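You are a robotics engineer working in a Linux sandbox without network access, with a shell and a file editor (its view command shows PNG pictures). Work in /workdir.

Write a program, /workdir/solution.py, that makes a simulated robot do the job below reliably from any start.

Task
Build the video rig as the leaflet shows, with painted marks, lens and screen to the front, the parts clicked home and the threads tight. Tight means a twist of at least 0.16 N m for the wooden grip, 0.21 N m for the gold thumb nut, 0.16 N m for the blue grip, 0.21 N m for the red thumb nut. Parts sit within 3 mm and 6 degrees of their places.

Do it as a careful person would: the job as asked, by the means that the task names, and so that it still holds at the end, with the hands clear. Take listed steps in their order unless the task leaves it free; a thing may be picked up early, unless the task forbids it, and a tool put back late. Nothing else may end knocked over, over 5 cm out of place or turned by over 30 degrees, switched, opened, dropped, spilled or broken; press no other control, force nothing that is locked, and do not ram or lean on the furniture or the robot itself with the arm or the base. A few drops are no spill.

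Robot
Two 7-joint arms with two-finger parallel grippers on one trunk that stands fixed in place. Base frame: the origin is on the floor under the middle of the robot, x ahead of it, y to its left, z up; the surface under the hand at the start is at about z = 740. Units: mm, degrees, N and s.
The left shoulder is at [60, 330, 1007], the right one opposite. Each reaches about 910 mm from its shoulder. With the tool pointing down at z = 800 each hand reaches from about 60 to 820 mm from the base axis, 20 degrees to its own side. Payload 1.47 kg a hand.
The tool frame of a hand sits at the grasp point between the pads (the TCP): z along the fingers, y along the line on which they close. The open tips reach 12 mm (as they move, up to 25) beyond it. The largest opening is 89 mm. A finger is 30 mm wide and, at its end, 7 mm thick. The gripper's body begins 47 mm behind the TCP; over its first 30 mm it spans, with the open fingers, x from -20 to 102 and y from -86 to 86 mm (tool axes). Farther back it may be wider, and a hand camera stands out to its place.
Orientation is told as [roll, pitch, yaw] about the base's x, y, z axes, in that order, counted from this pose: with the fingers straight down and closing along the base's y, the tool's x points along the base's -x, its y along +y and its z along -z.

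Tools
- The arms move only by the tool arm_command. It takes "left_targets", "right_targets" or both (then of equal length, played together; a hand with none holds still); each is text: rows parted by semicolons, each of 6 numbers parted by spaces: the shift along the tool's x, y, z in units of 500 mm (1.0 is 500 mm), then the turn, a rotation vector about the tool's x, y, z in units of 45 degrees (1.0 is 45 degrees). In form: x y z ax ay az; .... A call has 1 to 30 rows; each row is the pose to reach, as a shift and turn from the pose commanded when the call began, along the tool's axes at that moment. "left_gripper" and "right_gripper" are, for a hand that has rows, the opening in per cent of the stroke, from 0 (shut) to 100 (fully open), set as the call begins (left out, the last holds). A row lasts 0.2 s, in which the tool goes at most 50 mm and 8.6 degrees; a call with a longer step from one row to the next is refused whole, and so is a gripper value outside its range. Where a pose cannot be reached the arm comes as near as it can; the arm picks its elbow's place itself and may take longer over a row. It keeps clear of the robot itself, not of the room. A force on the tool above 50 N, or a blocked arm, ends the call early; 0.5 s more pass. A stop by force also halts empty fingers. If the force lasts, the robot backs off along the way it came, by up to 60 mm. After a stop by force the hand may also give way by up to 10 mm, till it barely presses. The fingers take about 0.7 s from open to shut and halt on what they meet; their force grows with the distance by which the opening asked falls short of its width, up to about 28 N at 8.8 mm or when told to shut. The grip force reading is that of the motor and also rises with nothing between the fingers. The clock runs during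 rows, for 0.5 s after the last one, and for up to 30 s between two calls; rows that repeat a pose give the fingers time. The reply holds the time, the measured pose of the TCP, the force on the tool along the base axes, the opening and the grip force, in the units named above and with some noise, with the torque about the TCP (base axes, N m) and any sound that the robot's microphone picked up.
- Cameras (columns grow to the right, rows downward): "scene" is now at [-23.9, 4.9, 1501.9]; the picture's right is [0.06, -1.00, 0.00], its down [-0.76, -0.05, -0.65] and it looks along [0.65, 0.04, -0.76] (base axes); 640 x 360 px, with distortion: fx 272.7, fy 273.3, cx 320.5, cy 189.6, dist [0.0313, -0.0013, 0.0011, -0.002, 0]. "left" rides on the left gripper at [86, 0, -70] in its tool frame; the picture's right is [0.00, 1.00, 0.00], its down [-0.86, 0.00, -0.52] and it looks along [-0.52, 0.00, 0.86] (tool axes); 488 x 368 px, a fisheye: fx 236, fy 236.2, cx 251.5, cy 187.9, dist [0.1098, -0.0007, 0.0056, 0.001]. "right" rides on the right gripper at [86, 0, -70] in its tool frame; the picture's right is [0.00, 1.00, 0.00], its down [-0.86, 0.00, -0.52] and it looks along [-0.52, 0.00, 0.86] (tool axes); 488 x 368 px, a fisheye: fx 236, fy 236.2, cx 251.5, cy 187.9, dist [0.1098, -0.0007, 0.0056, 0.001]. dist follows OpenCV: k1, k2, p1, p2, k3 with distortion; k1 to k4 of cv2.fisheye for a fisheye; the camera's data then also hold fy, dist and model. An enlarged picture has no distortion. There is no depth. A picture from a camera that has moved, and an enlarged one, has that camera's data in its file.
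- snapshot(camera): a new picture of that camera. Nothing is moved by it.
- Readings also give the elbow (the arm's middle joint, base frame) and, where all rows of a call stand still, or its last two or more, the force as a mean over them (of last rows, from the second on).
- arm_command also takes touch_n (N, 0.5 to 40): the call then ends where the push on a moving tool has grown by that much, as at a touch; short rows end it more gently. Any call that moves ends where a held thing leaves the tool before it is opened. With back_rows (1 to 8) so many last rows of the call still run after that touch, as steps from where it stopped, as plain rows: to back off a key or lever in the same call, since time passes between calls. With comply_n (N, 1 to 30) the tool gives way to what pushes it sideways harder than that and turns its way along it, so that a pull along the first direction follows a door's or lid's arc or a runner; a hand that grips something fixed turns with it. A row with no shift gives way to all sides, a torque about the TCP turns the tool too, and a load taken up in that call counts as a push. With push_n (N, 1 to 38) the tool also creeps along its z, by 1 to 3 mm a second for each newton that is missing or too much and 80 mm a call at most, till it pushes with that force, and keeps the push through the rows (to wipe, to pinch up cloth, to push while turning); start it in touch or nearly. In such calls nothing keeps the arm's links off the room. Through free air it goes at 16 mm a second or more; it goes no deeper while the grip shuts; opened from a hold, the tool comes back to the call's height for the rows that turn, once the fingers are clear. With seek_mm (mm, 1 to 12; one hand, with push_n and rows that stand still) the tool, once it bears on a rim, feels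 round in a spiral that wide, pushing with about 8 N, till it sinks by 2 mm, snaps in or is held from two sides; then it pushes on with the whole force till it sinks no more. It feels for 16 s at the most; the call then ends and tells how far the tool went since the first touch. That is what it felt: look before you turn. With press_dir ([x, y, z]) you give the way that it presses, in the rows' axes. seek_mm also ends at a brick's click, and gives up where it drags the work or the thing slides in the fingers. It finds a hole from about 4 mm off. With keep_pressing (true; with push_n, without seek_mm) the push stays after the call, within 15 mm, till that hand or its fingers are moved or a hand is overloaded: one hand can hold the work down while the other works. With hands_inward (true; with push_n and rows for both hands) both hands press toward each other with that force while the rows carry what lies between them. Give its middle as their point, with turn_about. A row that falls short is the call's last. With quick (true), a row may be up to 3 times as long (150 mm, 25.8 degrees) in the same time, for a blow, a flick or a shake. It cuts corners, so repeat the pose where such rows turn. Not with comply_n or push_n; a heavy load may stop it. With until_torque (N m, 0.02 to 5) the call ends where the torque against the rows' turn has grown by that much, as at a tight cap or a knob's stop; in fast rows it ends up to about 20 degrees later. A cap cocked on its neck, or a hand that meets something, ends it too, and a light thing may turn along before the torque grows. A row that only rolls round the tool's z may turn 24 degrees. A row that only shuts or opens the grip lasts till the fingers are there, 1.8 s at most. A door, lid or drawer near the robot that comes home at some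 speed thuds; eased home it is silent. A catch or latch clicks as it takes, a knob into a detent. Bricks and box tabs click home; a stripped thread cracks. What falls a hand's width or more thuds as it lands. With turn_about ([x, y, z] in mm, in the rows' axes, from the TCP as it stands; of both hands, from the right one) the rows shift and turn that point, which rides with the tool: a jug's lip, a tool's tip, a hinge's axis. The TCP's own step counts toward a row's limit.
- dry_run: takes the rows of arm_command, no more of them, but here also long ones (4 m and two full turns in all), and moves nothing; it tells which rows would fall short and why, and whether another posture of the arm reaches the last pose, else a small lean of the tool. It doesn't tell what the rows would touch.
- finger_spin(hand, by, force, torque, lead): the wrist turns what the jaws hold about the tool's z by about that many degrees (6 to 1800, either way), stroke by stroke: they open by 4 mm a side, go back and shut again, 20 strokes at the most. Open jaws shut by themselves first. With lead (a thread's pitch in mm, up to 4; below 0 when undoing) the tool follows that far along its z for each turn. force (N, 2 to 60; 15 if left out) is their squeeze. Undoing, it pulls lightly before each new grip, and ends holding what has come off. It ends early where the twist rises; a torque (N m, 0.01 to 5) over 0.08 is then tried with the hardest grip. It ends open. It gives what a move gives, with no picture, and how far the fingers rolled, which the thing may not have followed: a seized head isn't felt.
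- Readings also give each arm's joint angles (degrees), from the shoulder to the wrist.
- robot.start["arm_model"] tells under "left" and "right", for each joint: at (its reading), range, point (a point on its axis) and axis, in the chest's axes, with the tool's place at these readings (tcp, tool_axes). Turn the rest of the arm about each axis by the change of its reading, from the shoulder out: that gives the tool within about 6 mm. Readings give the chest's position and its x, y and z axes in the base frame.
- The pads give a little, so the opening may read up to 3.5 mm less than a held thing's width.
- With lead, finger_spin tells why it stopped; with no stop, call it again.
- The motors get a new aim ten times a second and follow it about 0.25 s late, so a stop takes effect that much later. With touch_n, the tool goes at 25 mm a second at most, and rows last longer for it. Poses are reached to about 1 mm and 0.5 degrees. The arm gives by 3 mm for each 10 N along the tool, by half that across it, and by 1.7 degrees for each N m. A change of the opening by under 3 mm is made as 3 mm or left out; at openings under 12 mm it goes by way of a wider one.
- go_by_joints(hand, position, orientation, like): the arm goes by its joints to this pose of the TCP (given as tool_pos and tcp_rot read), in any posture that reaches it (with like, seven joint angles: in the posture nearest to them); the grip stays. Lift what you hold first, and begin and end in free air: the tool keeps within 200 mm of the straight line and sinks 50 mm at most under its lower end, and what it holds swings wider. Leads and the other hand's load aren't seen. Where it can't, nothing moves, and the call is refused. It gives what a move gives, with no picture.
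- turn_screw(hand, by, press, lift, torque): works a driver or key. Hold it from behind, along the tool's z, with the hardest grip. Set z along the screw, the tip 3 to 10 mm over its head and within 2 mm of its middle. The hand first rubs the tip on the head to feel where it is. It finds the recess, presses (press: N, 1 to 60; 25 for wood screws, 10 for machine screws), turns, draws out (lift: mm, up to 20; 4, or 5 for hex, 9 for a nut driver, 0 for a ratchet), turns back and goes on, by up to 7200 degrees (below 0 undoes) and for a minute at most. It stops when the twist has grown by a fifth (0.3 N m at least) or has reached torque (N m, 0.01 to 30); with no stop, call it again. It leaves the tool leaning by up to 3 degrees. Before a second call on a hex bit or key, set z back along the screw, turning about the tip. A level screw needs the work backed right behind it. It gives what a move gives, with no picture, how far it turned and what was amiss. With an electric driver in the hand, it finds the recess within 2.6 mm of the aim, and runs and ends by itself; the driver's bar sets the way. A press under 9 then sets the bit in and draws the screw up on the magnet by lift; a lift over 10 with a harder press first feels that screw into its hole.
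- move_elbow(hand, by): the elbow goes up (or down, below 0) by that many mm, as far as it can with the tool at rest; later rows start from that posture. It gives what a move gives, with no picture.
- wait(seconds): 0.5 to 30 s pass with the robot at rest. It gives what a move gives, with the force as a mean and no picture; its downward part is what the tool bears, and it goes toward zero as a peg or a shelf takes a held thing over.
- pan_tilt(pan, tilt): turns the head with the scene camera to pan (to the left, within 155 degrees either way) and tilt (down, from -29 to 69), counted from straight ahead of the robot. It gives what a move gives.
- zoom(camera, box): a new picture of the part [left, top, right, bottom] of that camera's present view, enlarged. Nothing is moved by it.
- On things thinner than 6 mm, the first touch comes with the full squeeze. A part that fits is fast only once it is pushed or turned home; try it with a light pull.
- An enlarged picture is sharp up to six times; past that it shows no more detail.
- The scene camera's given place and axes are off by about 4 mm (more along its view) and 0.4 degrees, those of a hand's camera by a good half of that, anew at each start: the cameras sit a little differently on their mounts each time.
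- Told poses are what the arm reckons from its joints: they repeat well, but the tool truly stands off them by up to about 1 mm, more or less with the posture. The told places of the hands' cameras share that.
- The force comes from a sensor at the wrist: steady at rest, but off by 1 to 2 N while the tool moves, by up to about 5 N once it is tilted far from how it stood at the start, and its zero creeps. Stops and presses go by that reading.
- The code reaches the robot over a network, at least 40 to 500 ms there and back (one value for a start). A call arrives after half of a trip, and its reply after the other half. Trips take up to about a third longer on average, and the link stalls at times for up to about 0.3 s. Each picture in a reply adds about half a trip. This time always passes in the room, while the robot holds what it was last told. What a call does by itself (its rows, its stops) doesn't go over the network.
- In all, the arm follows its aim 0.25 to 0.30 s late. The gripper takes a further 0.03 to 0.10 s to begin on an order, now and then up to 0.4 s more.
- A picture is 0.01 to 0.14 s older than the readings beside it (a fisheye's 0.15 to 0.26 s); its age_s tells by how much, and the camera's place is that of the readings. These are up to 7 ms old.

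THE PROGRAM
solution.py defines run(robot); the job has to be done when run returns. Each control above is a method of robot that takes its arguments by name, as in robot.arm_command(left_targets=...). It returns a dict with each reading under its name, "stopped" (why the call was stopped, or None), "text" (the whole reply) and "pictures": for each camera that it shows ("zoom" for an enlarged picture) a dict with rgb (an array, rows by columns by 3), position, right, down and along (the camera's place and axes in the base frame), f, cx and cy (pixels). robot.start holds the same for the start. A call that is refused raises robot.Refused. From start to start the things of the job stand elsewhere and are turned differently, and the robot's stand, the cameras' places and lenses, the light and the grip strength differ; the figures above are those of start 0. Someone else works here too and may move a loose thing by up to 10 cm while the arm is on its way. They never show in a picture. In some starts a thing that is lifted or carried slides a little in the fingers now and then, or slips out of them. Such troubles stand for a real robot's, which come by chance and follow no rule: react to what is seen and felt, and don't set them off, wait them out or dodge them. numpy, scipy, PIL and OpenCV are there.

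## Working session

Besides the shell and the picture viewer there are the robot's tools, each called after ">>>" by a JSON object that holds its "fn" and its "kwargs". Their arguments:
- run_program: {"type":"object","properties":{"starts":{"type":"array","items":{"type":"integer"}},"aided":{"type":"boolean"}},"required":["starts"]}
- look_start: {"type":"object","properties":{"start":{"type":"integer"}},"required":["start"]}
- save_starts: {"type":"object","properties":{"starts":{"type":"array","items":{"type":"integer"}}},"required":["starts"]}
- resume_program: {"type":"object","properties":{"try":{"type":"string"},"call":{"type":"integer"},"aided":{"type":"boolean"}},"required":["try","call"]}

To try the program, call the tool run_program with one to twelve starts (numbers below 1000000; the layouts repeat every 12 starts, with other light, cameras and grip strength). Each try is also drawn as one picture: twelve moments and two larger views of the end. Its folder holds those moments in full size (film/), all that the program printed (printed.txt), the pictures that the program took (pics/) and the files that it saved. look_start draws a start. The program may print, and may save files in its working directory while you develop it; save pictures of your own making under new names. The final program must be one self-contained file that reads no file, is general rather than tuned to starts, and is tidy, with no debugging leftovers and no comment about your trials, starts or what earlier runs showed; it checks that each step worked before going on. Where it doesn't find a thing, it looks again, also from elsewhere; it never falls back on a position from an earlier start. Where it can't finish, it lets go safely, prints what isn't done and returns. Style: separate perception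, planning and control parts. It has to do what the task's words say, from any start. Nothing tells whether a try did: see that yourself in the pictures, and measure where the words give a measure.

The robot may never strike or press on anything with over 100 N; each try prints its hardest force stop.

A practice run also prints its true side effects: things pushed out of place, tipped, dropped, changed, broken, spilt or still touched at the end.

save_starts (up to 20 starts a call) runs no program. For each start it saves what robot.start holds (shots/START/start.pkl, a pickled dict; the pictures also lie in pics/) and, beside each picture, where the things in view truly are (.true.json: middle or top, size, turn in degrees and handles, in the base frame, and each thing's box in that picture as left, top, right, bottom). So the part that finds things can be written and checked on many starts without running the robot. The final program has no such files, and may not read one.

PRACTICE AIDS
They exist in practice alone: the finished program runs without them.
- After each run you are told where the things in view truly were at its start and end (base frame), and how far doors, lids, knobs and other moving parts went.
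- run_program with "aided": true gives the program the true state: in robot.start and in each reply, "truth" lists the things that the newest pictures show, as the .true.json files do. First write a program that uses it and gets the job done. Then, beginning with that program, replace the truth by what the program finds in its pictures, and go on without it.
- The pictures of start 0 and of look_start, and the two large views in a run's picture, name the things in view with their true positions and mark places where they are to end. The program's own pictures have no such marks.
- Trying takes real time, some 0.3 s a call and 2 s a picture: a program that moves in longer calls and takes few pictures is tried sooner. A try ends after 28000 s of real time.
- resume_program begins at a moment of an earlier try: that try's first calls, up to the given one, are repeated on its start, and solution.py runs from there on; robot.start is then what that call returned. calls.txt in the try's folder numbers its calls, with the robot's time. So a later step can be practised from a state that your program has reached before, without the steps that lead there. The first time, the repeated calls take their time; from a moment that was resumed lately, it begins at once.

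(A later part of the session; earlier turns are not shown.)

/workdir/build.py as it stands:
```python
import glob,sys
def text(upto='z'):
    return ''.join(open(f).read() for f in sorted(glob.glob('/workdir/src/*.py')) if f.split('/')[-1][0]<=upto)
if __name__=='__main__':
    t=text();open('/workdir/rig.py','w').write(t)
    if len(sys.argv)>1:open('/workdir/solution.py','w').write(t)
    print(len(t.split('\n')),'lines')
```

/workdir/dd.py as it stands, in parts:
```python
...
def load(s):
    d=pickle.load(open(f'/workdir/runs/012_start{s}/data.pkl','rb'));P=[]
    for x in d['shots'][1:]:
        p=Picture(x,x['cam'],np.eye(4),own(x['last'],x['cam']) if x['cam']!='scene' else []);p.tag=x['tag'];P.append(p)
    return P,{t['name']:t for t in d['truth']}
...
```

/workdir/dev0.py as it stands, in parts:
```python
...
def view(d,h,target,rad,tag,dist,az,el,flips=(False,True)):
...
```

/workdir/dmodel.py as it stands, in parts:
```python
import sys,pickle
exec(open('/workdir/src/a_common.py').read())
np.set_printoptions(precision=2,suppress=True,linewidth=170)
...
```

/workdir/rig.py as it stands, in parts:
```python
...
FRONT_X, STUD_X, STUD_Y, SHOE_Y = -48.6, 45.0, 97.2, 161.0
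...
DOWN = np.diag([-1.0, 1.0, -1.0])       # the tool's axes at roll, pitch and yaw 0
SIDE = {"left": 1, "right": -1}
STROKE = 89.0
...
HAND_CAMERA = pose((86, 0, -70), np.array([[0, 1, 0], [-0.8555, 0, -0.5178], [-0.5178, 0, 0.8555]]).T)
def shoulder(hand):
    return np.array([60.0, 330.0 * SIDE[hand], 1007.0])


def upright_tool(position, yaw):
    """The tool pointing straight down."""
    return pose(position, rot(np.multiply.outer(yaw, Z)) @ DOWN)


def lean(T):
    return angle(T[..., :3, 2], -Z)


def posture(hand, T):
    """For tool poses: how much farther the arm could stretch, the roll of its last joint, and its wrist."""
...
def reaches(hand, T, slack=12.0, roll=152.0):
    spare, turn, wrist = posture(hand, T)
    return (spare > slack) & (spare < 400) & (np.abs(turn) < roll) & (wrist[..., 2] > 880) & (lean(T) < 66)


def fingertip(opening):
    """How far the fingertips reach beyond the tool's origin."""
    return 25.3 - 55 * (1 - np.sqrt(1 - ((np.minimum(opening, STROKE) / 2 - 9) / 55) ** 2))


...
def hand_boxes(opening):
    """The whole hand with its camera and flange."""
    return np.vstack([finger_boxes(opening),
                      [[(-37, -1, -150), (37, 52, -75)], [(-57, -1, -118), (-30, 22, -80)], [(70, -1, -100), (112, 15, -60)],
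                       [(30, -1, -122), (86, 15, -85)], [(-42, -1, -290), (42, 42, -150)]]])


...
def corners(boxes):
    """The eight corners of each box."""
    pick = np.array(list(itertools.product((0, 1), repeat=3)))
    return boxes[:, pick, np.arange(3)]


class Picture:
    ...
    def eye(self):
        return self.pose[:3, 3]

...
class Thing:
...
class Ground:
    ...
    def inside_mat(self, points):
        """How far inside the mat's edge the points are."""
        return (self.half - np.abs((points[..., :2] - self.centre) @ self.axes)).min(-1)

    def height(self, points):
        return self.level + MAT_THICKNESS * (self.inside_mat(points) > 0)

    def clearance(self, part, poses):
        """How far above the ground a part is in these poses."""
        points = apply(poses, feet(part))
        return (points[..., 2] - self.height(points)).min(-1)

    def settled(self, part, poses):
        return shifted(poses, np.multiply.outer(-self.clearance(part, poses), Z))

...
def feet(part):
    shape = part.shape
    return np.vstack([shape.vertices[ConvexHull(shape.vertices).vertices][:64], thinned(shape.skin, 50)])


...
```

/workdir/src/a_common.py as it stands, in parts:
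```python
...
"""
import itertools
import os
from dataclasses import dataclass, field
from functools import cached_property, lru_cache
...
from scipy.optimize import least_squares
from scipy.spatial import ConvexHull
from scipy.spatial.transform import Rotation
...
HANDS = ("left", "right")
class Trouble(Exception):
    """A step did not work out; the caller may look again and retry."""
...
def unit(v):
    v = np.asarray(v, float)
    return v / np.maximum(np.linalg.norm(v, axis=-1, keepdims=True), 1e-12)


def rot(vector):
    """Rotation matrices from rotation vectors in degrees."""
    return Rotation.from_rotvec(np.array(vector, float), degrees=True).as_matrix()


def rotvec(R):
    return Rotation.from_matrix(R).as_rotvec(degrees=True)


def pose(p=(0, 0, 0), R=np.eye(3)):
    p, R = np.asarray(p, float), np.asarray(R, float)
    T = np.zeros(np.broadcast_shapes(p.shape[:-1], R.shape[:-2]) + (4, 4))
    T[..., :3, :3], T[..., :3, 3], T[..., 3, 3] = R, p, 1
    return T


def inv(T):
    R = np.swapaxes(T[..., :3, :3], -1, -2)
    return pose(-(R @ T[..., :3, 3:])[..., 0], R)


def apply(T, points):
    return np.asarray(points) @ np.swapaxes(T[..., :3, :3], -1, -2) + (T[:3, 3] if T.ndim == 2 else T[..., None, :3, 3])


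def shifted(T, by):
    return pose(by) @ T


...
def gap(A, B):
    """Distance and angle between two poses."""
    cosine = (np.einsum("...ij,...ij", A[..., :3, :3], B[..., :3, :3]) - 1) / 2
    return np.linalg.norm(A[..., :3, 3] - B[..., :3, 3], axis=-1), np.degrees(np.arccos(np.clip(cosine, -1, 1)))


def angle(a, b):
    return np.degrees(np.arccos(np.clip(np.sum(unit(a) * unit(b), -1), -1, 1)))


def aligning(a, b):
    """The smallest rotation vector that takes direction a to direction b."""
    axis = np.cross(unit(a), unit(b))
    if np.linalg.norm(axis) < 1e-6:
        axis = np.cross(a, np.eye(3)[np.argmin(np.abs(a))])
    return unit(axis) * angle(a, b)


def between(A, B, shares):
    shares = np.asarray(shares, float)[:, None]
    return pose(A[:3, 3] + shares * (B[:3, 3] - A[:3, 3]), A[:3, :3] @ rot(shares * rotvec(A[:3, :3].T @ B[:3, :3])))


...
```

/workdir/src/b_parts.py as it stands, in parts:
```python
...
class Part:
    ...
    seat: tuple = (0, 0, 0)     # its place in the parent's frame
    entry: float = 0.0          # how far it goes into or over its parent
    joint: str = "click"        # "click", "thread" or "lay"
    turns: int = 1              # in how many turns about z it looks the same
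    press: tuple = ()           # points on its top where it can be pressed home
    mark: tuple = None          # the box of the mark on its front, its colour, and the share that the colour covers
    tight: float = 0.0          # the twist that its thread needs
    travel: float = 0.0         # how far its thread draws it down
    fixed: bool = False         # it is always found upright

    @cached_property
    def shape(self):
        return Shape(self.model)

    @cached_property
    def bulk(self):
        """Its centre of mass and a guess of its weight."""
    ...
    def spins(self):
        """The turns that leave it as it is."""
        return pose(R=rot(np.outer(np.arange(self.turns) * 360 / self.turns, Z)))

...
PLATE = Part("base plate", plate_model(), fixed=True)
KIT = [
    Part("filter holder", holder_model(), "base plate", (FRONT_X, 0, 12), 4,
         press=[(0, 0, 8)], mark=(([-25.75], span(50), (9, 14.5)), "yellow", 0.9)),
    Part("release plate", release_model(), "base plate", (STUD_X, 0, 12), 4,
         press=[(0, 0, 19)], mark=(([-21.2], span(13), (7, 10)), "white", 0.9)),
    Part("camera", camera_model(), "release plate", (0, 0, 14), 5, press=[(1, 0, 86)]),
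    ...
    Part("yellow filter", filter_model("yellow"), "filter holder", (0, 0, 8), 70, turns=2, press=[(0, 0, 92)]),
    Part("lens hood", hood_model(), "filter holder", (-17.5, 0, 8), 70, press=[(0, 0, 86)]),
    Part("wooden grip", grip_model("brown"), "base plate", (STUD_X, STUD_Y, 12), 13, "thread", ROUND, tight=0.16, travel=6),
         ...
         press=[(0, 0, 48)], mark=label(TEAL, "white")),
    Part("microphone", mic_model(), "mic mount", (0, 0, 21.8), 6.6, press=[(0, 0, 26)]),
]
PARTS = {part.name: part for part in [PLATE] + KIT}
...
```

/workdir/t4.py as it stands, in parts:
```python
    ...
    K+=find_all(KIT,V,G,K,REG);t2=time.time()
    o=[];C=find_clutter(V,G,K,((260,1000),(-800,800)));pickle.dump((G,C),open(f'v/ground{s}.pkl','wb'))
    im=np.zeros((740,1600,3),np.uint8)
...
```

```bash
cd /workdir; cat > src/f_planning.py <<'E'


# ======================================================================================================
# Planning: what is known, and how much room there is
# ======================================================================================================

@dataclass
class Scene:
    ground: Ground
    rig: dict                   # the things built in so far, by part; the base plate comes first
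    loose: dict                 # the parts that lie about, as far as their places are known
    fixtures: list
    clutter: np.ndarray         # points on stands and unknown things
    site: np.ndarray            # the base plate's pose for the build

    def things(self, *but):
        return [t for t in [*self.rig.values(), *self.loose.values(), *self.fixtures] if t.part not in but]

    def seat(self, part):
        return self.rig[PARTS[part.parent]].pose @ pose(part.seat)

    def move_rig(self, motion):
        for thing in self.rig.values():
            thing.pose = motion @ thing.pose

    def obstacles(self, *but):
        return Obstacles(self.ground, [self.clutter] + [thing.skin for thing in self.things(*but)])

    def ahead(self, part=None):
        """The scene as it will be when it is this part's turn, or at the end."""
        later = Scene(self.ground, {t.part: Thing(t.part, t.pose) for t in self.rig.values()}, dict(self.loose),
                      self.fixtures, self.clutter, self.site)
        later.move_rig(self.site @ inv(self.rig[PLATE].pose))
        for earlier in itertools.takewhile(lambda other: other is not part, KIT):
            later.rig.setdefault(earlier, Thing(earlier, later.seat(earlier)))
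            later.loose.pop(earlier, None)
        return later


@lru_cache(None)
def swept_boxes(width, spread):
    """Middles and half sizes of the boxes that the hand fills while it opens this much from this width."""
    narrow, wide = hand_boxes(width), hand_boxes(min(width + spread, STROKE))
    low, high = np.minimum(narrow[:, 0], wide[:, 0]), np.maximum(narrow[:, 1], wide[:, 1])
    extra = np.where(np.arange(len(low)) < 2, 0.0, np.where(np.arange(len(low)) < 7, 1.5, 5.0))[:, None]
    return ((low + high) / 2).astype(np.float32), ((high - low) / 2 + extra).astype(np.float32)


def box_gaps(local, middles, halves):
    """The least distance, axis by axis, from points in the tool's frame to the hand's mirrored boxes."""
    x, y, z = local.T[:, :, None]
    return np.maximum(np.maximum(np.abs(x - middles[:, 0]) - halves[:, 0], np.abs(np.abs(y) - middles[:, 1]) - halves[:, 1]),
                      np.abs(z - middles[:, 2]) - halves[:, 2]).min(initial=99.0)


class Obstacles:
    """The ground, and points on everything that stands on it."""

    def __init__(self, ground, clouds):
        points = np.vstack(clouds)
        keys = np.floor(points / 2.5).astype(np.int64) @ [1 << 40, 1 << 20, 1]
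        self.ground, self.points = ground, points[np.unique(keys, return_index=True)[1]].astype(np.float32)

    def near(self, place, radius=420.0):
        other = copy.copy(self)
        other.points = self.points[np.linalg.norm(self.points[:, :2] - place[:2], axis=1) < radius]
        return other

    def headroom(self, tool, width, spread):
        """How far the hand is above the ground."""
        middles, halves = swept_boxes(width, spread)
        points = corners(np.stack([middles - halves, middles + halves], 1)).reshape(-1, 3)
        points = apply(tool, np.vstack([points, points * [1, -1, 1]]))
        return (points[:, 2] - self.ground.height(points)).min()

    def room(self, hand, tool, width, spread=0.0):
        """How far the hand and the forearm are from the things (up to 25 mm)."""
        local = (self.points - tool[:3, 3].astype(np.float32)) @ tool[:3, :3].astype(np.float32)
        local = local[(local[:, 2] < 50) & (np.abs(local[:, 1]) < 115) & (np.abs(local[:, 0] - 27) < 115)]
        room = min(25.0, box_gaps(local, *swept_boxes(width, spread)))
        wrist = posture(hand, tool)[2]
        high = self.points[self.points[:, 2] > wrist[2] - 90] - wrist
        along = unit(shoulder(hand) + 150 * Z - wrist)
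        aside = high - np.outer(np.maximum(high @ along, 0), along)
        return min(room, np.linalg.norm(aside, axis=1).min(initial=99.0) - 62)

    def room_for(self, part, T):
        """How far the box round a part is from the things."""
        shape = part.shape
        local = apply(inv(T), self.near(T[:3, 3], 2 * shape.radius + 60).points)
        return (np.abs(local - shape.middle) - (shape.high - shape.low) / 2).max(1).min(initial=99.0)


# ======================================================================================================
# Planning: paths
# ======================================================================================================

def line(A, B, step=40.0, turn=7.5):
    """Poses on the straight way from A (left out) to B."""
    distance, degrees = gap(A, B)
    count = int(max(1, np.ceil(distance / step), np.ceil(degrees / turn)))
    return between(A, B, np.arange(1, count + 1) / count)


def backed(T, by):
    return T @ pose(-by * Z)


def swing(hand, A, B):
    """The same, turning the way round that the wrist can go; None if the arm cannot follow."""
    tilts = [np.cross(-Z, T[:3, 2]) for T in (A, B)]
    tilts = [unit(tilt) * lean(T) for tilt, T in zip(tilts, (A, B))]
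    first, last = (rotvec(rot(-tilt) @ T[:3, :3] @ DOWN)[2] for tilt, T in zip(tilts, (A, B)))
    for yaw in sorted(last - first + np.array([-360, 0, 360]), key=abs)[:2]:
        count = int(max(gap(A, B)[0] / 40, (abs(yaw) + np.linalg.norm(tilts[1] - tilts[0])) / 8)) + 1
        share = np.arange(1, count + 1)[:, None] / count
        poses = pose(A[:3, 3] + share * (B[:3, 3] - A[:3, 3]),
                     rot(tilts[0] + share * (tilts[1] - tilts[0])) @ rot((first + share * yaw) * Z) @ DOWN)
        rolls = posture(hand, np.vstack([A[None], poses]))[1]
        if reaches(hand, poses, 0, 180).all() and np.abs(np.diff(rolls)).max() < 90:
            return poses
    return None


def raised(hand, T, level):
    """The pose at this height, drawn toward the shoulder as far as the arm's length demands."""
    T = shifted(T, max(0.0, level - T[2, 3]) * Z)
    for _ in range(4):
        T = shifted(T, unit((shoulder(hand) - T[:3, 3]) * [1, 1, 0]) * max(0.0, 6 - posture(hand, T)[0]))
    return T


def route(hand, start, end, obstacles, opening, load=None):
    """The lowest clear way up, across and down, as tool poses; load is a thing in the tool's frame."""
    def room(T):
        free = min(obstacles.room(hand, T, opening), obstacles.headroom(T, opening, 0.0))
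        if load is None:
            return free
        held = T @ load.pose
        return min(free, obstacles.room_for(load.part, held), obstacles.ground.clearance(load.part, held) + 5)

    least = [min(room(T), 4.0) - 1.5 for T in (start, end)]
    for level in np.arange(min(start[2, 3], end[2, 3]), max(1180, start[2, 3] + 1, end[2, 3] + 1), 20):
        up, over = raised(hand, start, level), raised(hand, end, level)
        across = swing(hand, up, over)
        if across is None or any(room(T) < 16 for T in [*across[::-1], up]):
            continue
        halfway = [between(A, B, [0.5])[0] for A, B in zip([up, *across], across)]
        rise, drop = line(start, up, 15), line(over, end, 15)
        if all(room(T) > margin for poses, margin in ((halfway, 14), (rise, least[0]), (drop, least[1])) for T in poses):
            rise = [*line(start, up), up] if gap(start, up)[0] > 1 else []
            drop = [over, *line(over, end, 30)] if gap(over, end)[0] > 1 else []
            return np.array([*rise, *across, *drop])
    raise Trouble("there is no clear way for the hand")


def viewpoints(hand, target, distance, obstacles, elevations=(50, 65, 80, 89)):
    """Tool poses from which the hand's camera sees a point from this far, past the fingers."""
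    azimuth, elevation, spin = np.array(list(itertools.product(range(0, 360, 20), elevations, range(0, 360, 30)))).T
    R = rot(np.outer(azimuth, Z)) @ rot(np.outer(elevation - 90, Y)) @ DOWN @ rot(np.outer(spin, Z))
    tools = pose(target - distance * R[:, :, 2], R @ rot(-12 * X)) @ inv(HAND_CAMERA)
    nearby = obstacles.near(target, distance + 350)
    return np.array([T for T in tools[reaches(hand, tools, 25, 140) & (lean(tools) < 45)]
                     if nearby.headroom(T, STROKE, 0.0) > 22 and nearby.room(hand, T, STROKE) > 22]).reshape(-1, 4, 4)


def varied(tools, count):
    """A few of the poses that differ as much as they can."""
    chosen = [tools[np.argmin(lean(tools))]] if len(tools) else []
    while 0 < len(chosen) < min(count, len(tools)):
        chosen.append(tools[np.argmax(np.min([gap(tools, T)[1] + angle(tools[:, :3, 2], T[:3, 2]) for T in chosen], 0))])
    return chosen


# ======================================================================================================
# Planning: grasps and regrasps
# ======================================================================================================

GRASP = np.dtype([("pose", float, (4, 4)), ("width", float), ("cost", float), ("centre", float, 3), ("twist", float)])
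STANDOFF, LIFT, HOVER = 60.0, 28.0, 8.0
REGRASP_COST = 2.5


def pinches(part):
    """Pairs of opposite faces: the axis, the width, and points midway between them, 1.5 mm apart."""
    shape = part.shape
    for axis in (0, 2) if part.turns >= 4 else (0, 1, 2):
        closing, counts = np.eye(3)[axis], (shape.high - shape.low) // 3
        scales = [[0.0] if i == axis else shape.middle[i] + 1.5 * np.arange(-counts[i], counts[i] + 1) for i in range(3)]
        cells = np.array(list(itertools.product(*scales)))

        def faces(end, inward):
            levels = {round(end(v[:, axis]), 1) for v, _ in shape.pieces[:shape.solids]}
            return [(level, (shape.distance(cells + (level + 0.4 * inward) * closing) < 0)
                     & (shape.distance(cells + (level - 0.5 * inward) * closing) > 0))
                    for level in sorted(levels) if (axis, level) not in part.tender]

        for (low, near), (high, far) in itertools.product(faces(np.min, 1), faces(np.max, -1)):
            if 1.5 < high - low < 80 and np.sum(near & far) > 18:
                yield closing, round(high - low, 1), cells[near & far] + (low + high) / 2 * closing


@lru_cache(None)
def grasps_of(part):
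    """Firm grasps: the tool's pose in the part's frame, the width, a cost, the contact's middle, the twist it bears."""
    mass, weight = part.bulk
    step, found = np.clip(part.shape.radius / 5, 5, 9), []
    for (closing, width, cells), turn in itertools.product(pinches(part), range(0, 360, 15)):
        ahead = rot(turn * closing) @ np.roll(closing, 1)
        R = np.c_[np.cross(closing, ahead), closing, ahead]
        local, skin = cells @ R, (part.shape.skin @ R).astype(np.float32)
        middles, halves = swept_boxes(width + 1, 6.0)
        for side in part.shape.middle @ R[:, 0] + step * np.arange(-7, 8):
            band = local[np.abs(local[:, 0] - side) < 14]
            for tip in band[:, 2].min() + np.array([6, 8, 11, 15, 20, 27, 35]) if len(band) > 12 else ():
                contact = band[band[:, 2] < tip - 1]
                if len(contact) < 12 or tip > band[:, 2].max() + 4:
                    continue
                centre = contact.mean(0)
                twist = 36 * np.sqrt(contact.var(0).sum())
                strain = weight * np.linalg.norm((centre - mass @ R)[::2]) / twist
                cost = 3 * strain + 110 / twist + 1.5 / (tip - centre[2]) + 6 / len(contact) + ((centre[0] - side) / 12) ** 2
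                origin = np.array([side, centre[1], tip - fingertip(width)])
                if strain < 0.5 and cost < 3 and box_gaps(skin - origin.astype(np.float32), middles, halves + [2, 0, 2]) > 0:
                    found.append((pose(R @ origin, R), width, cost, R @ centre, twist))
    if part.turns == 1:
        found += [(T @ pose(R=rot(180 * Z)), *rest) for T, *rest in found]
    elif part.turns == 2:
        found += [(T @ pose(R=rot(180 * Z)), *rest) for T, *rest in found]
    else:
        found += [(T @ pose(R=rot(180 * Z)), *rest) for T, *rest in found if abs(T[2, 1]) > 0.5]
    return np.array(found, GRASP).view(np.recarray)


def hold_costs(part, T, grasps, floor, rise=LIFT, easy_lean=45.0):
    """For each spin of a part in this pose, each hand and each grasp: what the posture costs; inf if it is impossible."""
    poses = T @ part.spins
    costs = np.full((len(poses), 2, len(grasps)), np.inf, np.float32)
    spin, index = np.nonzero(poses[:, 2, :3] @ grasps.pose[:, :3, 2].T < -0.48)
    tools = poses[spin] @ grasps.pose[index]
    keep = tools[:, 2, 3] + fingertip(grasps.width[index]) * tools[:, 2, 2] - 15 * np.abs(tools[:, 2, 0]) > floor
    spin, index, tools = spin[keep], index[keep], tools[keep]
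    for h, hand in enumerate(HANDS):
        slack, roll, _ = posture(hand, tools)
        cost = grasps.cost[index] / 2 + (lean(tools) / easy_lean) ** 2 + 4 / np.maximum(slack, 4) + 0.4 * (roll / 150) ** 4
        usable = reaches(hand, tools) & reaches(hand, shifted(tools, rise * Z), 4)
        costs[spin, h, index] = np.where(usable, cost, np.inf)
    return costs


def table_cost(obstacles, hand, tool, width, spread):
    """What the lack of room costs at a pose for picking up or putting down."""
    if obstacles.headroom(tool, width, spread) < 1.2 or not reaches(hand, backed(tool, STANDOFF), 2, 158):
        return np.inf
    room = min(obstacles.room(hand, tool, width, spread), obstacles.room(hand, backed(tool, 25), width, spread))
    return 2 / room if room > 1 else np.inf


def release_spread(width):
    return max(6.0, 12.5 - width)


def shortfall(obstacles, hand, tool, width, part):
    """How far above its seat the hand has to let go of a part; None if the part would not be safely in by then."""
    for rise in (0, 2, 5, 9, 14, 20, 26):
        if rise <= max(0, part.entry - 12) and obstacles.room(hand, shifted(tool, rise * Z), width, release_spread(width)) > 1.2:
            return rise
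    return None


def seat_costs(part, seat, grasps, obstacles):
    """Like hold_costs, for putting the part into its seat."""
    costs = hold_costs(part, seat, grasps, 0.0, part.entry + HOVER + 12, 28.0)
    for spin, h, index in zip(*np.nonzero(costs < 6)):
        grasp, hand = grasps[index], HANDS[h]
        tool = seat @ part.spins[spin] @ grasp.pose
        if part.joint == "thread":
            along_axis = lean(grasp.pose) < 1 and np.linalg.norm(grasp.pose[:2, 3]) < 1 and grasp.width > 26
            if not (along_axis and 85 < posture(hand, tool)[1] < 125):
                costs[spin, h, index] = np.inf
                continue
        rise = shortfall(obstacles, hand, tool, grasp.width, part)
        costs[spin, h, index] += np.inf if rise is None else rise / 25 + np.linalg.norm(grasp.centre[:2]) / 60
    return np.where(costs < 6, costs, np.inf)


def rests(part, scene, faces, wanted):
    """Poses in which a part could be put down on free, even ground, clear of the rig, near the wanted places."""
    ground, obstacles = scene.ground, scene.obstacles(part)
    grid = np.array(list(itertools.product(range(320, 740, 15), range(-540, 600, 15), [0.0])))
    half = min(np.sort(part.shape.high - part.shape.low)[1] / 2 + 10, 45)
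    free = cKDTree(obstacles.points[:, :2]).query(grid[:, :2])[0]
    usable = (free > half + 18) & (np.abs(ground.inside_mat(grid)) > half) & ~in_the_way(grid, scene, True, half)
    spots = {np.argmin(np.where(usable, np.linalg.norm(grid[:, :2] - place[:2], axis=1) - 3 * np.minimum(free, 125), np.inf))
             for place in wanted}
    found = []
    for spot, down in itertools.product(sorted(spots), faces):
        yaws = np.arange(0, 360 / part.turns if abs(down[2]) > 0.99 else 360, 30)
        R = rot(np.outer(yaws, Z)) @ rot(aligning(down, -Z))
        for T in ground.settled(part, pose(grid[spot] - R @ part.shape.middle, R)):
            points = apply(T, feet(part))
            even = np.ptp(ground.height(points)) == 0 and np.abs(ground.inside_mat(points)).min() > 4
            if even and points[:, 0].min() > 280 and not in_the_way(points, scene, True).any() and obstacles.room_for(part, T) > 14:
                found.append(T)
    return found


def in_the_way(points, scene, bar_too, margin=0.0):
    """Which points lie where the base plate slides or the hands work round the rig."""
    x, y = np.abs(apply(inv(scene.site), points) - [50, 0, 0])[:, :2].T - margin
    return (x < 150) & (y < 131) | bar_too & (x < 62) & (y < 215)


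@dataclass
class Transfer:
    """One grasp, and the poses of the part from which and to which it leads."""
    hand: str
    grasp: np.record
    spread: float
    source: np.ndarray
    target: np.ndarray
    final: bool


def cheapest_chain(costs, finish, least_stops):
    """The (site, hand, grasp) at each picking up and putting down, from site 0 to the seat; None if there is none."""
    onward, values = [finish], []
    for _ in range(3 if len(costs) > 1 else 0):
        values.append((costs[1:] + onward[-1]).min((1, 2)))
        onward.append((costs[1:] + values[-1][:, None, None]).min(0) + REGRASP_COST)
    totals = [(costs[0] + cost).min() if stops >= least_stops else np.inf for stops, cost in enumerate(onward)]
    if not np.isfinite(min(totals)):
        return None, np.inf
    chain, site = [], 0
    for stops in range(int(np.argmin(totals)), -1, -1):
        hold = np.unravel_index(np.argmin(costs[site] + onward[stops]), finish.shape)
        chain.append((site, *hold))
        if stops:
            site = 1 + int(np.argmin(costs[(slice(1, None), *hold)] + values[stops - 1]))
            chain.append((site, *hold))
    return chain, min(totals)


def plan_transfer(thing, scene, stop_on=None, shunned=(), spread=11.0):
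    """The next transfer on a part's way to its seat, or None. With stop_on, it is first put down on one of these faces."""
    part, ground, later = thing.part, scene.ground, scene.ahead(thing.part)
    grasps, seat, obstacles = grasps_of(part), later.seat(part), scene.obstacles(part)
    finish = seat_costs(part, seat, grasps, later.obstacles(part).near(seat[:3, 3]))
    sites, costs, checked = [thing.pose], [hold_costs(part, thing.pose, grasps, ground.level)], set()
    surroundings = lru_cache(None)(lambda site: obstacles.near(sites[site][:3, 3]))

    def check(site, spin, h, index):
        tool = sites[site] @ part.spins[spin] @ grasps[index].pose
        failures = sum(hand == HANDS[h] and np.less(gap(tool, T), (8, 20)).all() for hand, T in shunned)
        costs[site][spin, h, index] += table_cost(surroundings(site), HANDS[h], tool, grasps[index].width, spread) + 2 * failures
        checked.add((site, spin, h, index))

    def search():
        least = np.array([cost.min(0) for cost in costs])
        for _ in range(400):
            chain, total = cheapest_chain(least, finish.min(0), 1 if stop_on else 0)
            holds = [(site, costs[site][:, h, index].argmin(), h, index) for site, h, index in chain or ()]
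            if checked.issuperset(holds):
                return holds, total
            for site in {hold[0] for hold in holds if hold not in checked}:
                index = next(hold[3] for hold in holds if hold[0] == site and hold not in checked)
                alike = (grasps.width == grasps.width[index]) & (gap(grasps.pose, grasps.pose[index])[1] < 1)
                for hold in zip(*np.nonzero(np.isfinite(costs[site]) & alike)):
                    if (site, *hold) not in checked:
                        check(site, *hold)
                least[site] = costs[site].min(0)
        return [], np.inf

    holds, total = search()
    if total > REGRASP_COST + 2.5 + finish.min():
        faces = stop_on or [down for down, topple in part.faces if topple > 10]
        middle = (shoulder("left") + shoulder("right")) / 2 + 360 * X
        for T in rests(part, scene, faces, (thing.middle, middle, middle + 90 * X + np.sign(thing.middle[1]) * 280 * Y)):
            sites.append(T)
            costs.append(hold_costs(part, T, grasps, ground.height(T[:3, 3])) + 2 / dict(map(tuple_key, part.faces))[face_key(part, T)])
        holds, total = search()
    if not holds:
        return None
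    _, spin, h, index = holds[0]
    target = sites[holds[1][0]] @ part.spins[holds[1][1]] if holds[1:] else seat @ part.spins[finish[:, h, index].argmin()]
    transfer = Transfer(HANDS[h], grasps[index], spread, thing.pose @ part.spins[spin], target, len(holds) == 1)
    transfer.total, transfer.stops = total, len(holds) // 2
    return transfer
E
python3 - <<'E'
import re
s=open('/workdir/src/f_planning.py').read()
s=s.replace(" + 2 / dict(map(tuple_key, part.faces))[face_key(part, T)])",")")
s=s.replace('''    if part.turns == 1:
        found += [(T @ pose(R=rot(180 * Z)), *rest) for T, *rest in found]
    elif part.turns == 2:
        found += [(T @ pose(R=rot(180 * Z)), *rest) for T, *rest in found]
    else:
        found += [(T @ pose(R=rot(180 * Z)), *rest) for T, *rest in found if abs(T[2, 1]) > 0.5]
''','''    found += [(T @ pose(R=rot(180 * Z)), *rest) for T, *rest in found]
''')
open('/workdir/src/f_planning.py','w').write(s)
s=open('/workdir/src/a_common.py').read()
s=s.replace("import itertools\n","import copy\nimport itertools\n").replace("import ConvexHull","import ConvexHull, cKDTree").replace("dataclass, field","dataclass")
open('/workdir/src/a_common.py','w').write(s)
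s=open('/workdir/src/b_parts.py').read()
s=s.replace("    fixed: bool = False ","    tender: tuple = ()          # faces (axis, place) that are not to be gripped\n    fixed: bool = False ")
s=s.replace("70, press=[(0, 0, 86)]),","70, press=[(0, 0, 86)], tender=[(0, -38.0)]),")
s=s.replace("6.6, press=[(0, 0, 26)]),","6.6, press=[(0, 0, 26)],\n         tender=[(0, -63.1), (1, 14.9), (2, 31.8)]),")
open('/workdir/src/b_parts.py','w').write(s)
E
python3 build.py; cat > p1.py <<'E'
from dd import *
for p in KIT:
    t=time.time();g=grasps_of(p)
    print('%-14s'%p.name[:14],len(g),'%.1fs'%(time.time()-t),[('xyz'[c.argmax()],w,len(x)) for c,w,x in pinches(p)][:9],'best %.2f'%g.cost.min())
E
python3 p1.py
```

```text
1623 lines
filter holder  11202 6.8s [('x', np.float64(3.3), 185), ('x', np.float64(5.3), 276), ('x', np.float64(22.8), 276), ('x', np.float64(40.3), 276), ('x', np.float64(51.6), 899), ('x', np.float64(11.5), 276), ('x', np.float64(29.0), 276), ('x', np.float64(40.3), 276), ('x', np.float64(11.5), 276)] best 0.39
release plate  6804 0.7s [('x', np.float64(41.6), 333), ('x', np.float64(13.8), 52), ('y', np.float64(55.6), 243), ('y', np.float64(19.6), 36), ('z', np.float64(13.7), 882), ('z', np.float64(18.6), 117)] best 0.39
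camera         456 3.2s [('x', np.float64(30.0), 51), ('x', np.float64(53.9), 102), ('x', np.float64(43.6), 25), ('x', np.float64(15.9), 159), ('x', np.float64(22.2), 368), ('x', np.float64(39.8), 1738), ('x', np.float64(40.7), 42), ('x', np.float64(2.3), 36), ('x', np.float64(19.6), 52)] best 1.11
orange battery 7736 0.4s [('x', np.float64(14.6), 551), ('y', np.float64(29.6), 261), ('z', np.float64(43.7), 171)] best 0.34
bubble level   3228 0.3s [('x', np.float64(20.6), 143), ('x', np.float64(13.6), 36), ('z', np.float64(21.7), 81), ('z', np.float64(15.7), 88)] best 0.59
memory card    3260 0.1s [('x', np.float64(2.0), 315), ('y', np.float64(23.8), 21)] best 0.38
purple filter  5194 0.6s [('x', np.float64(4.8), 2311), ('y', np.float64(63.6), 147), ('y', np.float64(25.6), 36), ('z', np.float64(73.4), 78)] best 0.36
yellow filter  5194 0.6s [('x', np.float64(4.8), 2311), ('y', np.float64(63.6), 147), ('y', np.float64(25.6), 36), ('z', np.float64(73.4), 78)] best 0.36
lens hood      2292 0.9s [('x', np.float64(4.8), 1336), ('y', np.float64(63.6), 193), ('y', np.float64(51.4), 62), ('y', np.float64(25.6), 30), ('z', np.float64(73.5), 78), ('z', np.float64(51.4), 69)] best 0.59
wooden grip    1580 0.7s [('x', np.float64(29.8), 274), ('x', np.float64(24.8), 87), ('x', np.float64(25.0), 206), ('x', np.float64(24.6), 117), ('x', np.float64(24.8), 87), ('x', np.float64(6.0), 24)] best 0.41
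blue grip      1580 0.7s [('x', np.float64(29.8), 274), ('x', np.float64(24.8), 87), ('x', np.float64(25.0), 206), ('x', np.float64(24.6), 117), ('x', np.float64(24.8), 87), ('x', np.float64(6.0), 24)] best 0.41
top bar        3660 3.3s [('x', np.float64(28.0), 1434), ('x', np.float64(3.5), 261), ('x', np.float64(22.0), 387), ('x', np.float64(3.5), 261), ('y', np.float64(3.5), 81), ('y', np.float64(22.0), 135), ('y', np.float64(3.5), 81), ('y', np.float64(3.5), 81), ('y', np.float64(22.0), 135)] best 0.43
gold thumb nut 2588 0.3s [('x', np.float64(29.4), 35), ('x', np.float64(20.0), 20), ('z', np.float64(14.7), 137), ('z', np.float64(10.7), 156)] best 0.62
red thumb nut  2588 0.3s [('x', np.float64(29.4), 35), ('x', np.float64(20.0), 20), ('z', np.float64(14.7), 137), ('z', np.float64(10.7), 156)] best 0.62
mic mount      5728 1.1s [('x', np.float64(3.5), 60), ('x', np.float64(58.0), 147), ('x', np.float64(13.6), 108), ('x', np.float64(3.5), 60), ('y', np.float64(3.7), 132), ('y', np.float64(30.4), 273), ('y', np.float64(13.6), 108), ('y', np.float64(3.7), 132), ('z', np.float64(21.8), 81)] best 0.39
LED light      6816 4.0s [('x', np.float64(3.1), 124), ('x', np.float64(42.1), 412), ('x', np.float64(13.0), 675), ('x', np.float64(33.6), 1395), ('x', np.float64(13.6), 108), ('x', np.float64(5.0), 675), ('y', np.float64(4.1), 93), ('y', np.float64(7.7), 93), ('y', np.float64(17.2), 250)] best 0.37
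monitor        5496 0.8s [('x', np.float64(15.8), 2109), ('x', np.float64(13.6), 108), ('y', np.float64(13.6), 108), ('z', np.float64(74.8), 81), ('z', np.float64(56.2), 546)] best 0.38
diffuser       4954 0.5s [('x', np.float64(4.0), 1455), ('y', np.float64(65.4), 90), ('y', np.float64(23.6), 33), ('z', np.float64(45.0), 84), ('z', np.float64(61.5), 45)] best 0.34
teal battery   7552 0.6s [('x', np.float64(14.4), 837), ('y', np.float64(39.6), 279), ('z', np.float64(47.5), 243)] best 0.34
microphone     6562 1.5s [('x', np.float64(49.0), 78), ('x', np.float64(75.2), 75), ('y', np.float64(20.6), 635), ('y', np.float64(20.8), 637), ('y', np.float64(20.4), 653), ('y', np.float64(20.6), 635), ('y', np.float64(14.0), 36), ('z', np.float64(25.4), 429), ('z', np.float64(20.8), 85)] best 0.39
```

```bash
cd /workdir; python3 - <<'E'
s=open('/workdir/src/f_planning.py').read()
s=s.replace('''    x, y = np.abs(apply(inv(scene.site), points) - [50, 0, 0])[:, :2].T - margin
    return (x < 150) & (y < 131) | bar_too & (x < 62) & (y < 215)''','''    x, y, _ = apply(inv(scene.site), points).T
    y = np.abs(y) - margin
    return (x > -140 - margin) & (y < 128) | bar_too & (np.abs(x - STUD_X) < 62 + margin) & (y < 215)''')
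s=s.replace('''            levels = {round(end(v[:, axis]), 1) for v, _ in shape.pieces[:shape.solids]}
''','''            levels = {round(end(v[:, axis]), 2) for v, _ in shape.pieces[:shape.solids]}
            levels = [a for a in levels if not any(0 < (a - b) * inward < 0.7 for b in levels)]
''')
s=s.replace("yield closing, round(high - low, 1),","yield closing, round(float(high - low), 1),")
open('/workdir/src/f_planning.py','w').write(s)
E
python3 build.py; cat > p2.py <<'E'
from dd import *
def scene_of(s):
    K=found(s);G,C=pickle.load(open(f'v/ground{s}.pkl','rb'));B=K[0].pose
    return Scene(G,{PLATE:K[0]},{t.part:t for t in K[2:]},[K[1]],C,shifted(B,[592-B[0,3],0,0]))
def desc(tr,part):
    a,b=tr.source@tr.grasp.pose,tr.target@tr.grasp.pose
    return '%s%s%.0f %.0f/%.0f'%(tr.hand[0],'xyz'[np.abs(tr.grasp.pose[:3,1]).argmax()],tr.grasp.width,lean(a),lean(b))
def go(sc,part,stop=None):
    o=[];t=time.time()
    for k in range(4):
        tr=plan_transfer(sc.loose[part],sc,stop)
        if tr is None:o.append('NONE');break
        o.append(desc(tr,part)+(' (%.1f)'%tr.total if k==0 else ''))
        g=tr.grasp
        try:route(tr.hand,shifted(tr.source@g.pose,LIFT*Z),shifted(tr.target@g.pose,(part.entry+HOVER if tr.final else 15)*Z),sc.obstacles(part),g.width,Thing(part,inv(g.pose)))
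        except Trouble:o.append('NOROUTE')
        try:route(tr.hand,upright_tool((300,620*SIDE[tr.hand],1060),180+50*SIDE[tr.hand]),backed(tr.source@g.pose,STANDOFF),sc.obstacles(),min(89,g.width+11))
        except Trouble:o.append('NOAPPROACH')
        if tr.final:break
        sc.loose[part]=Thing(part,tr.target)
        if stop:break
    return '%s:%s%s'%(part.name.replace(' ','')[:6],'>'.join(o),' %.0fs'%(time.time()-t) if time.time()-t>4 else '')
if __name__=='__main__':
  for s in map(int,sys.argv[1:]):
    sc=scene_of(s);o=[];t0=time.time()
    def clear(bar):
        for p,t in list(sc.loose.items()):
            if in_the_way(t.skin,sc,bar).any() and not(bar and p.name=='top bar'):o.append('*'+go(sc,p,[d for d,l in p.faces if l>10]))
    clear(False);sc.move_rig(sc.site@inv(sc.rig[PLATE].pose))
    for p in KIT:
        if p.name=='top bar':clear(True)
        o.append(go(sc,p));sc.rig[p]=Thing(p,sc.seat(p));del sc.loose[p]
    print(s,'%.0fs'%(time.time()-t0),' | '.join(o),flush=True)
E
python3 p2.py 12 & python3 p2.py 21; wait
```

```text
1625 lines
21 269s *topbar:lx28 3/0 (4.6) 6s | filter:ly10 45/45 (6.2)>ly76 0/0 20s | releas:lx42 0/0 (1.1) 4s | camera:lx54 0/0 (2.9) | orange:lx15 0/0 (1.1) 20s | bubble:lx21 0/0 (0.9) 5s | memory:lx2 0/0 (1.9) 9s | purple:ly26 15/15 (2.3) 34s | yellow:lx5 16/15 (2.4) 37s | lensho:lx5 3/0 (1.7) 7s | wooden:rx30 30/30 (6.3)>lx30 0/0 9s | bluegr:rx30 0/0 (1.9) | *goldth:rx29 0/0 (6.0) 19s | *LEDlig:ry75 0/0 (9.9) 12s | topbar:lx28 0/0 (1.0) | goldth:lx29 0/0 (1.4) | redthu:rx29 15/15 (6.5)>lx29 0/0 17s | micmou:lx58 15/15 (1.8) | LEDlig:ly75 45/53 (6.6)>lx34 31/0 7s | monito:rx16 1/0 (0.7) | diffus:ry24 15/15 (2.5) 21s | tealba:rz48 30/30 (11.0)>ry40 60/30 25s | microp:ly21 2/0 (1.3)
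12 277s *topbar:NONE 5s | filter:ly10 45/45 (6.0)>ly76 0/0 21s | releas:lx42 0/0 (1.2) 5s | camera:lx40 0/0 (2.5) | orange:ly30 30/60 (7.6)>lx15 0/0 45s | bubble:lx21 0/0 (0.9) 6s | memory:lx2 0/0 (1.3) 10s | purple:ly26 15/15 (2.3) 30s | yellow:ly64 15/15 (2.6) 39s | lensho:lx5 12/0 (1.7) 7s | wooden:rx30 15/15 (6.3)>lx30 0/0 9s | bluegr:rx30 0/0 (1.8) | *microp:ry21 2/0 (4.1) | topbar:ly22 0/0 (3.9) | goldth:rx29 3/0 (6.0)>lx29 0/0 9s | redthu:rx29 0/0 (1.5) | micmou:ry30 31/30 (2.5) | LEDlig:ry75 30/30 (11.3)>ly75 45/53>rx34 16/15 23s | monito:rx16 1/0 (0.7) | diffus:ry24 15/15 (2.2) 22s | tealba:rz48 1/0 (9.4)>ry40 60/30 27s | microp:ly21 0/0 (0.8)
```

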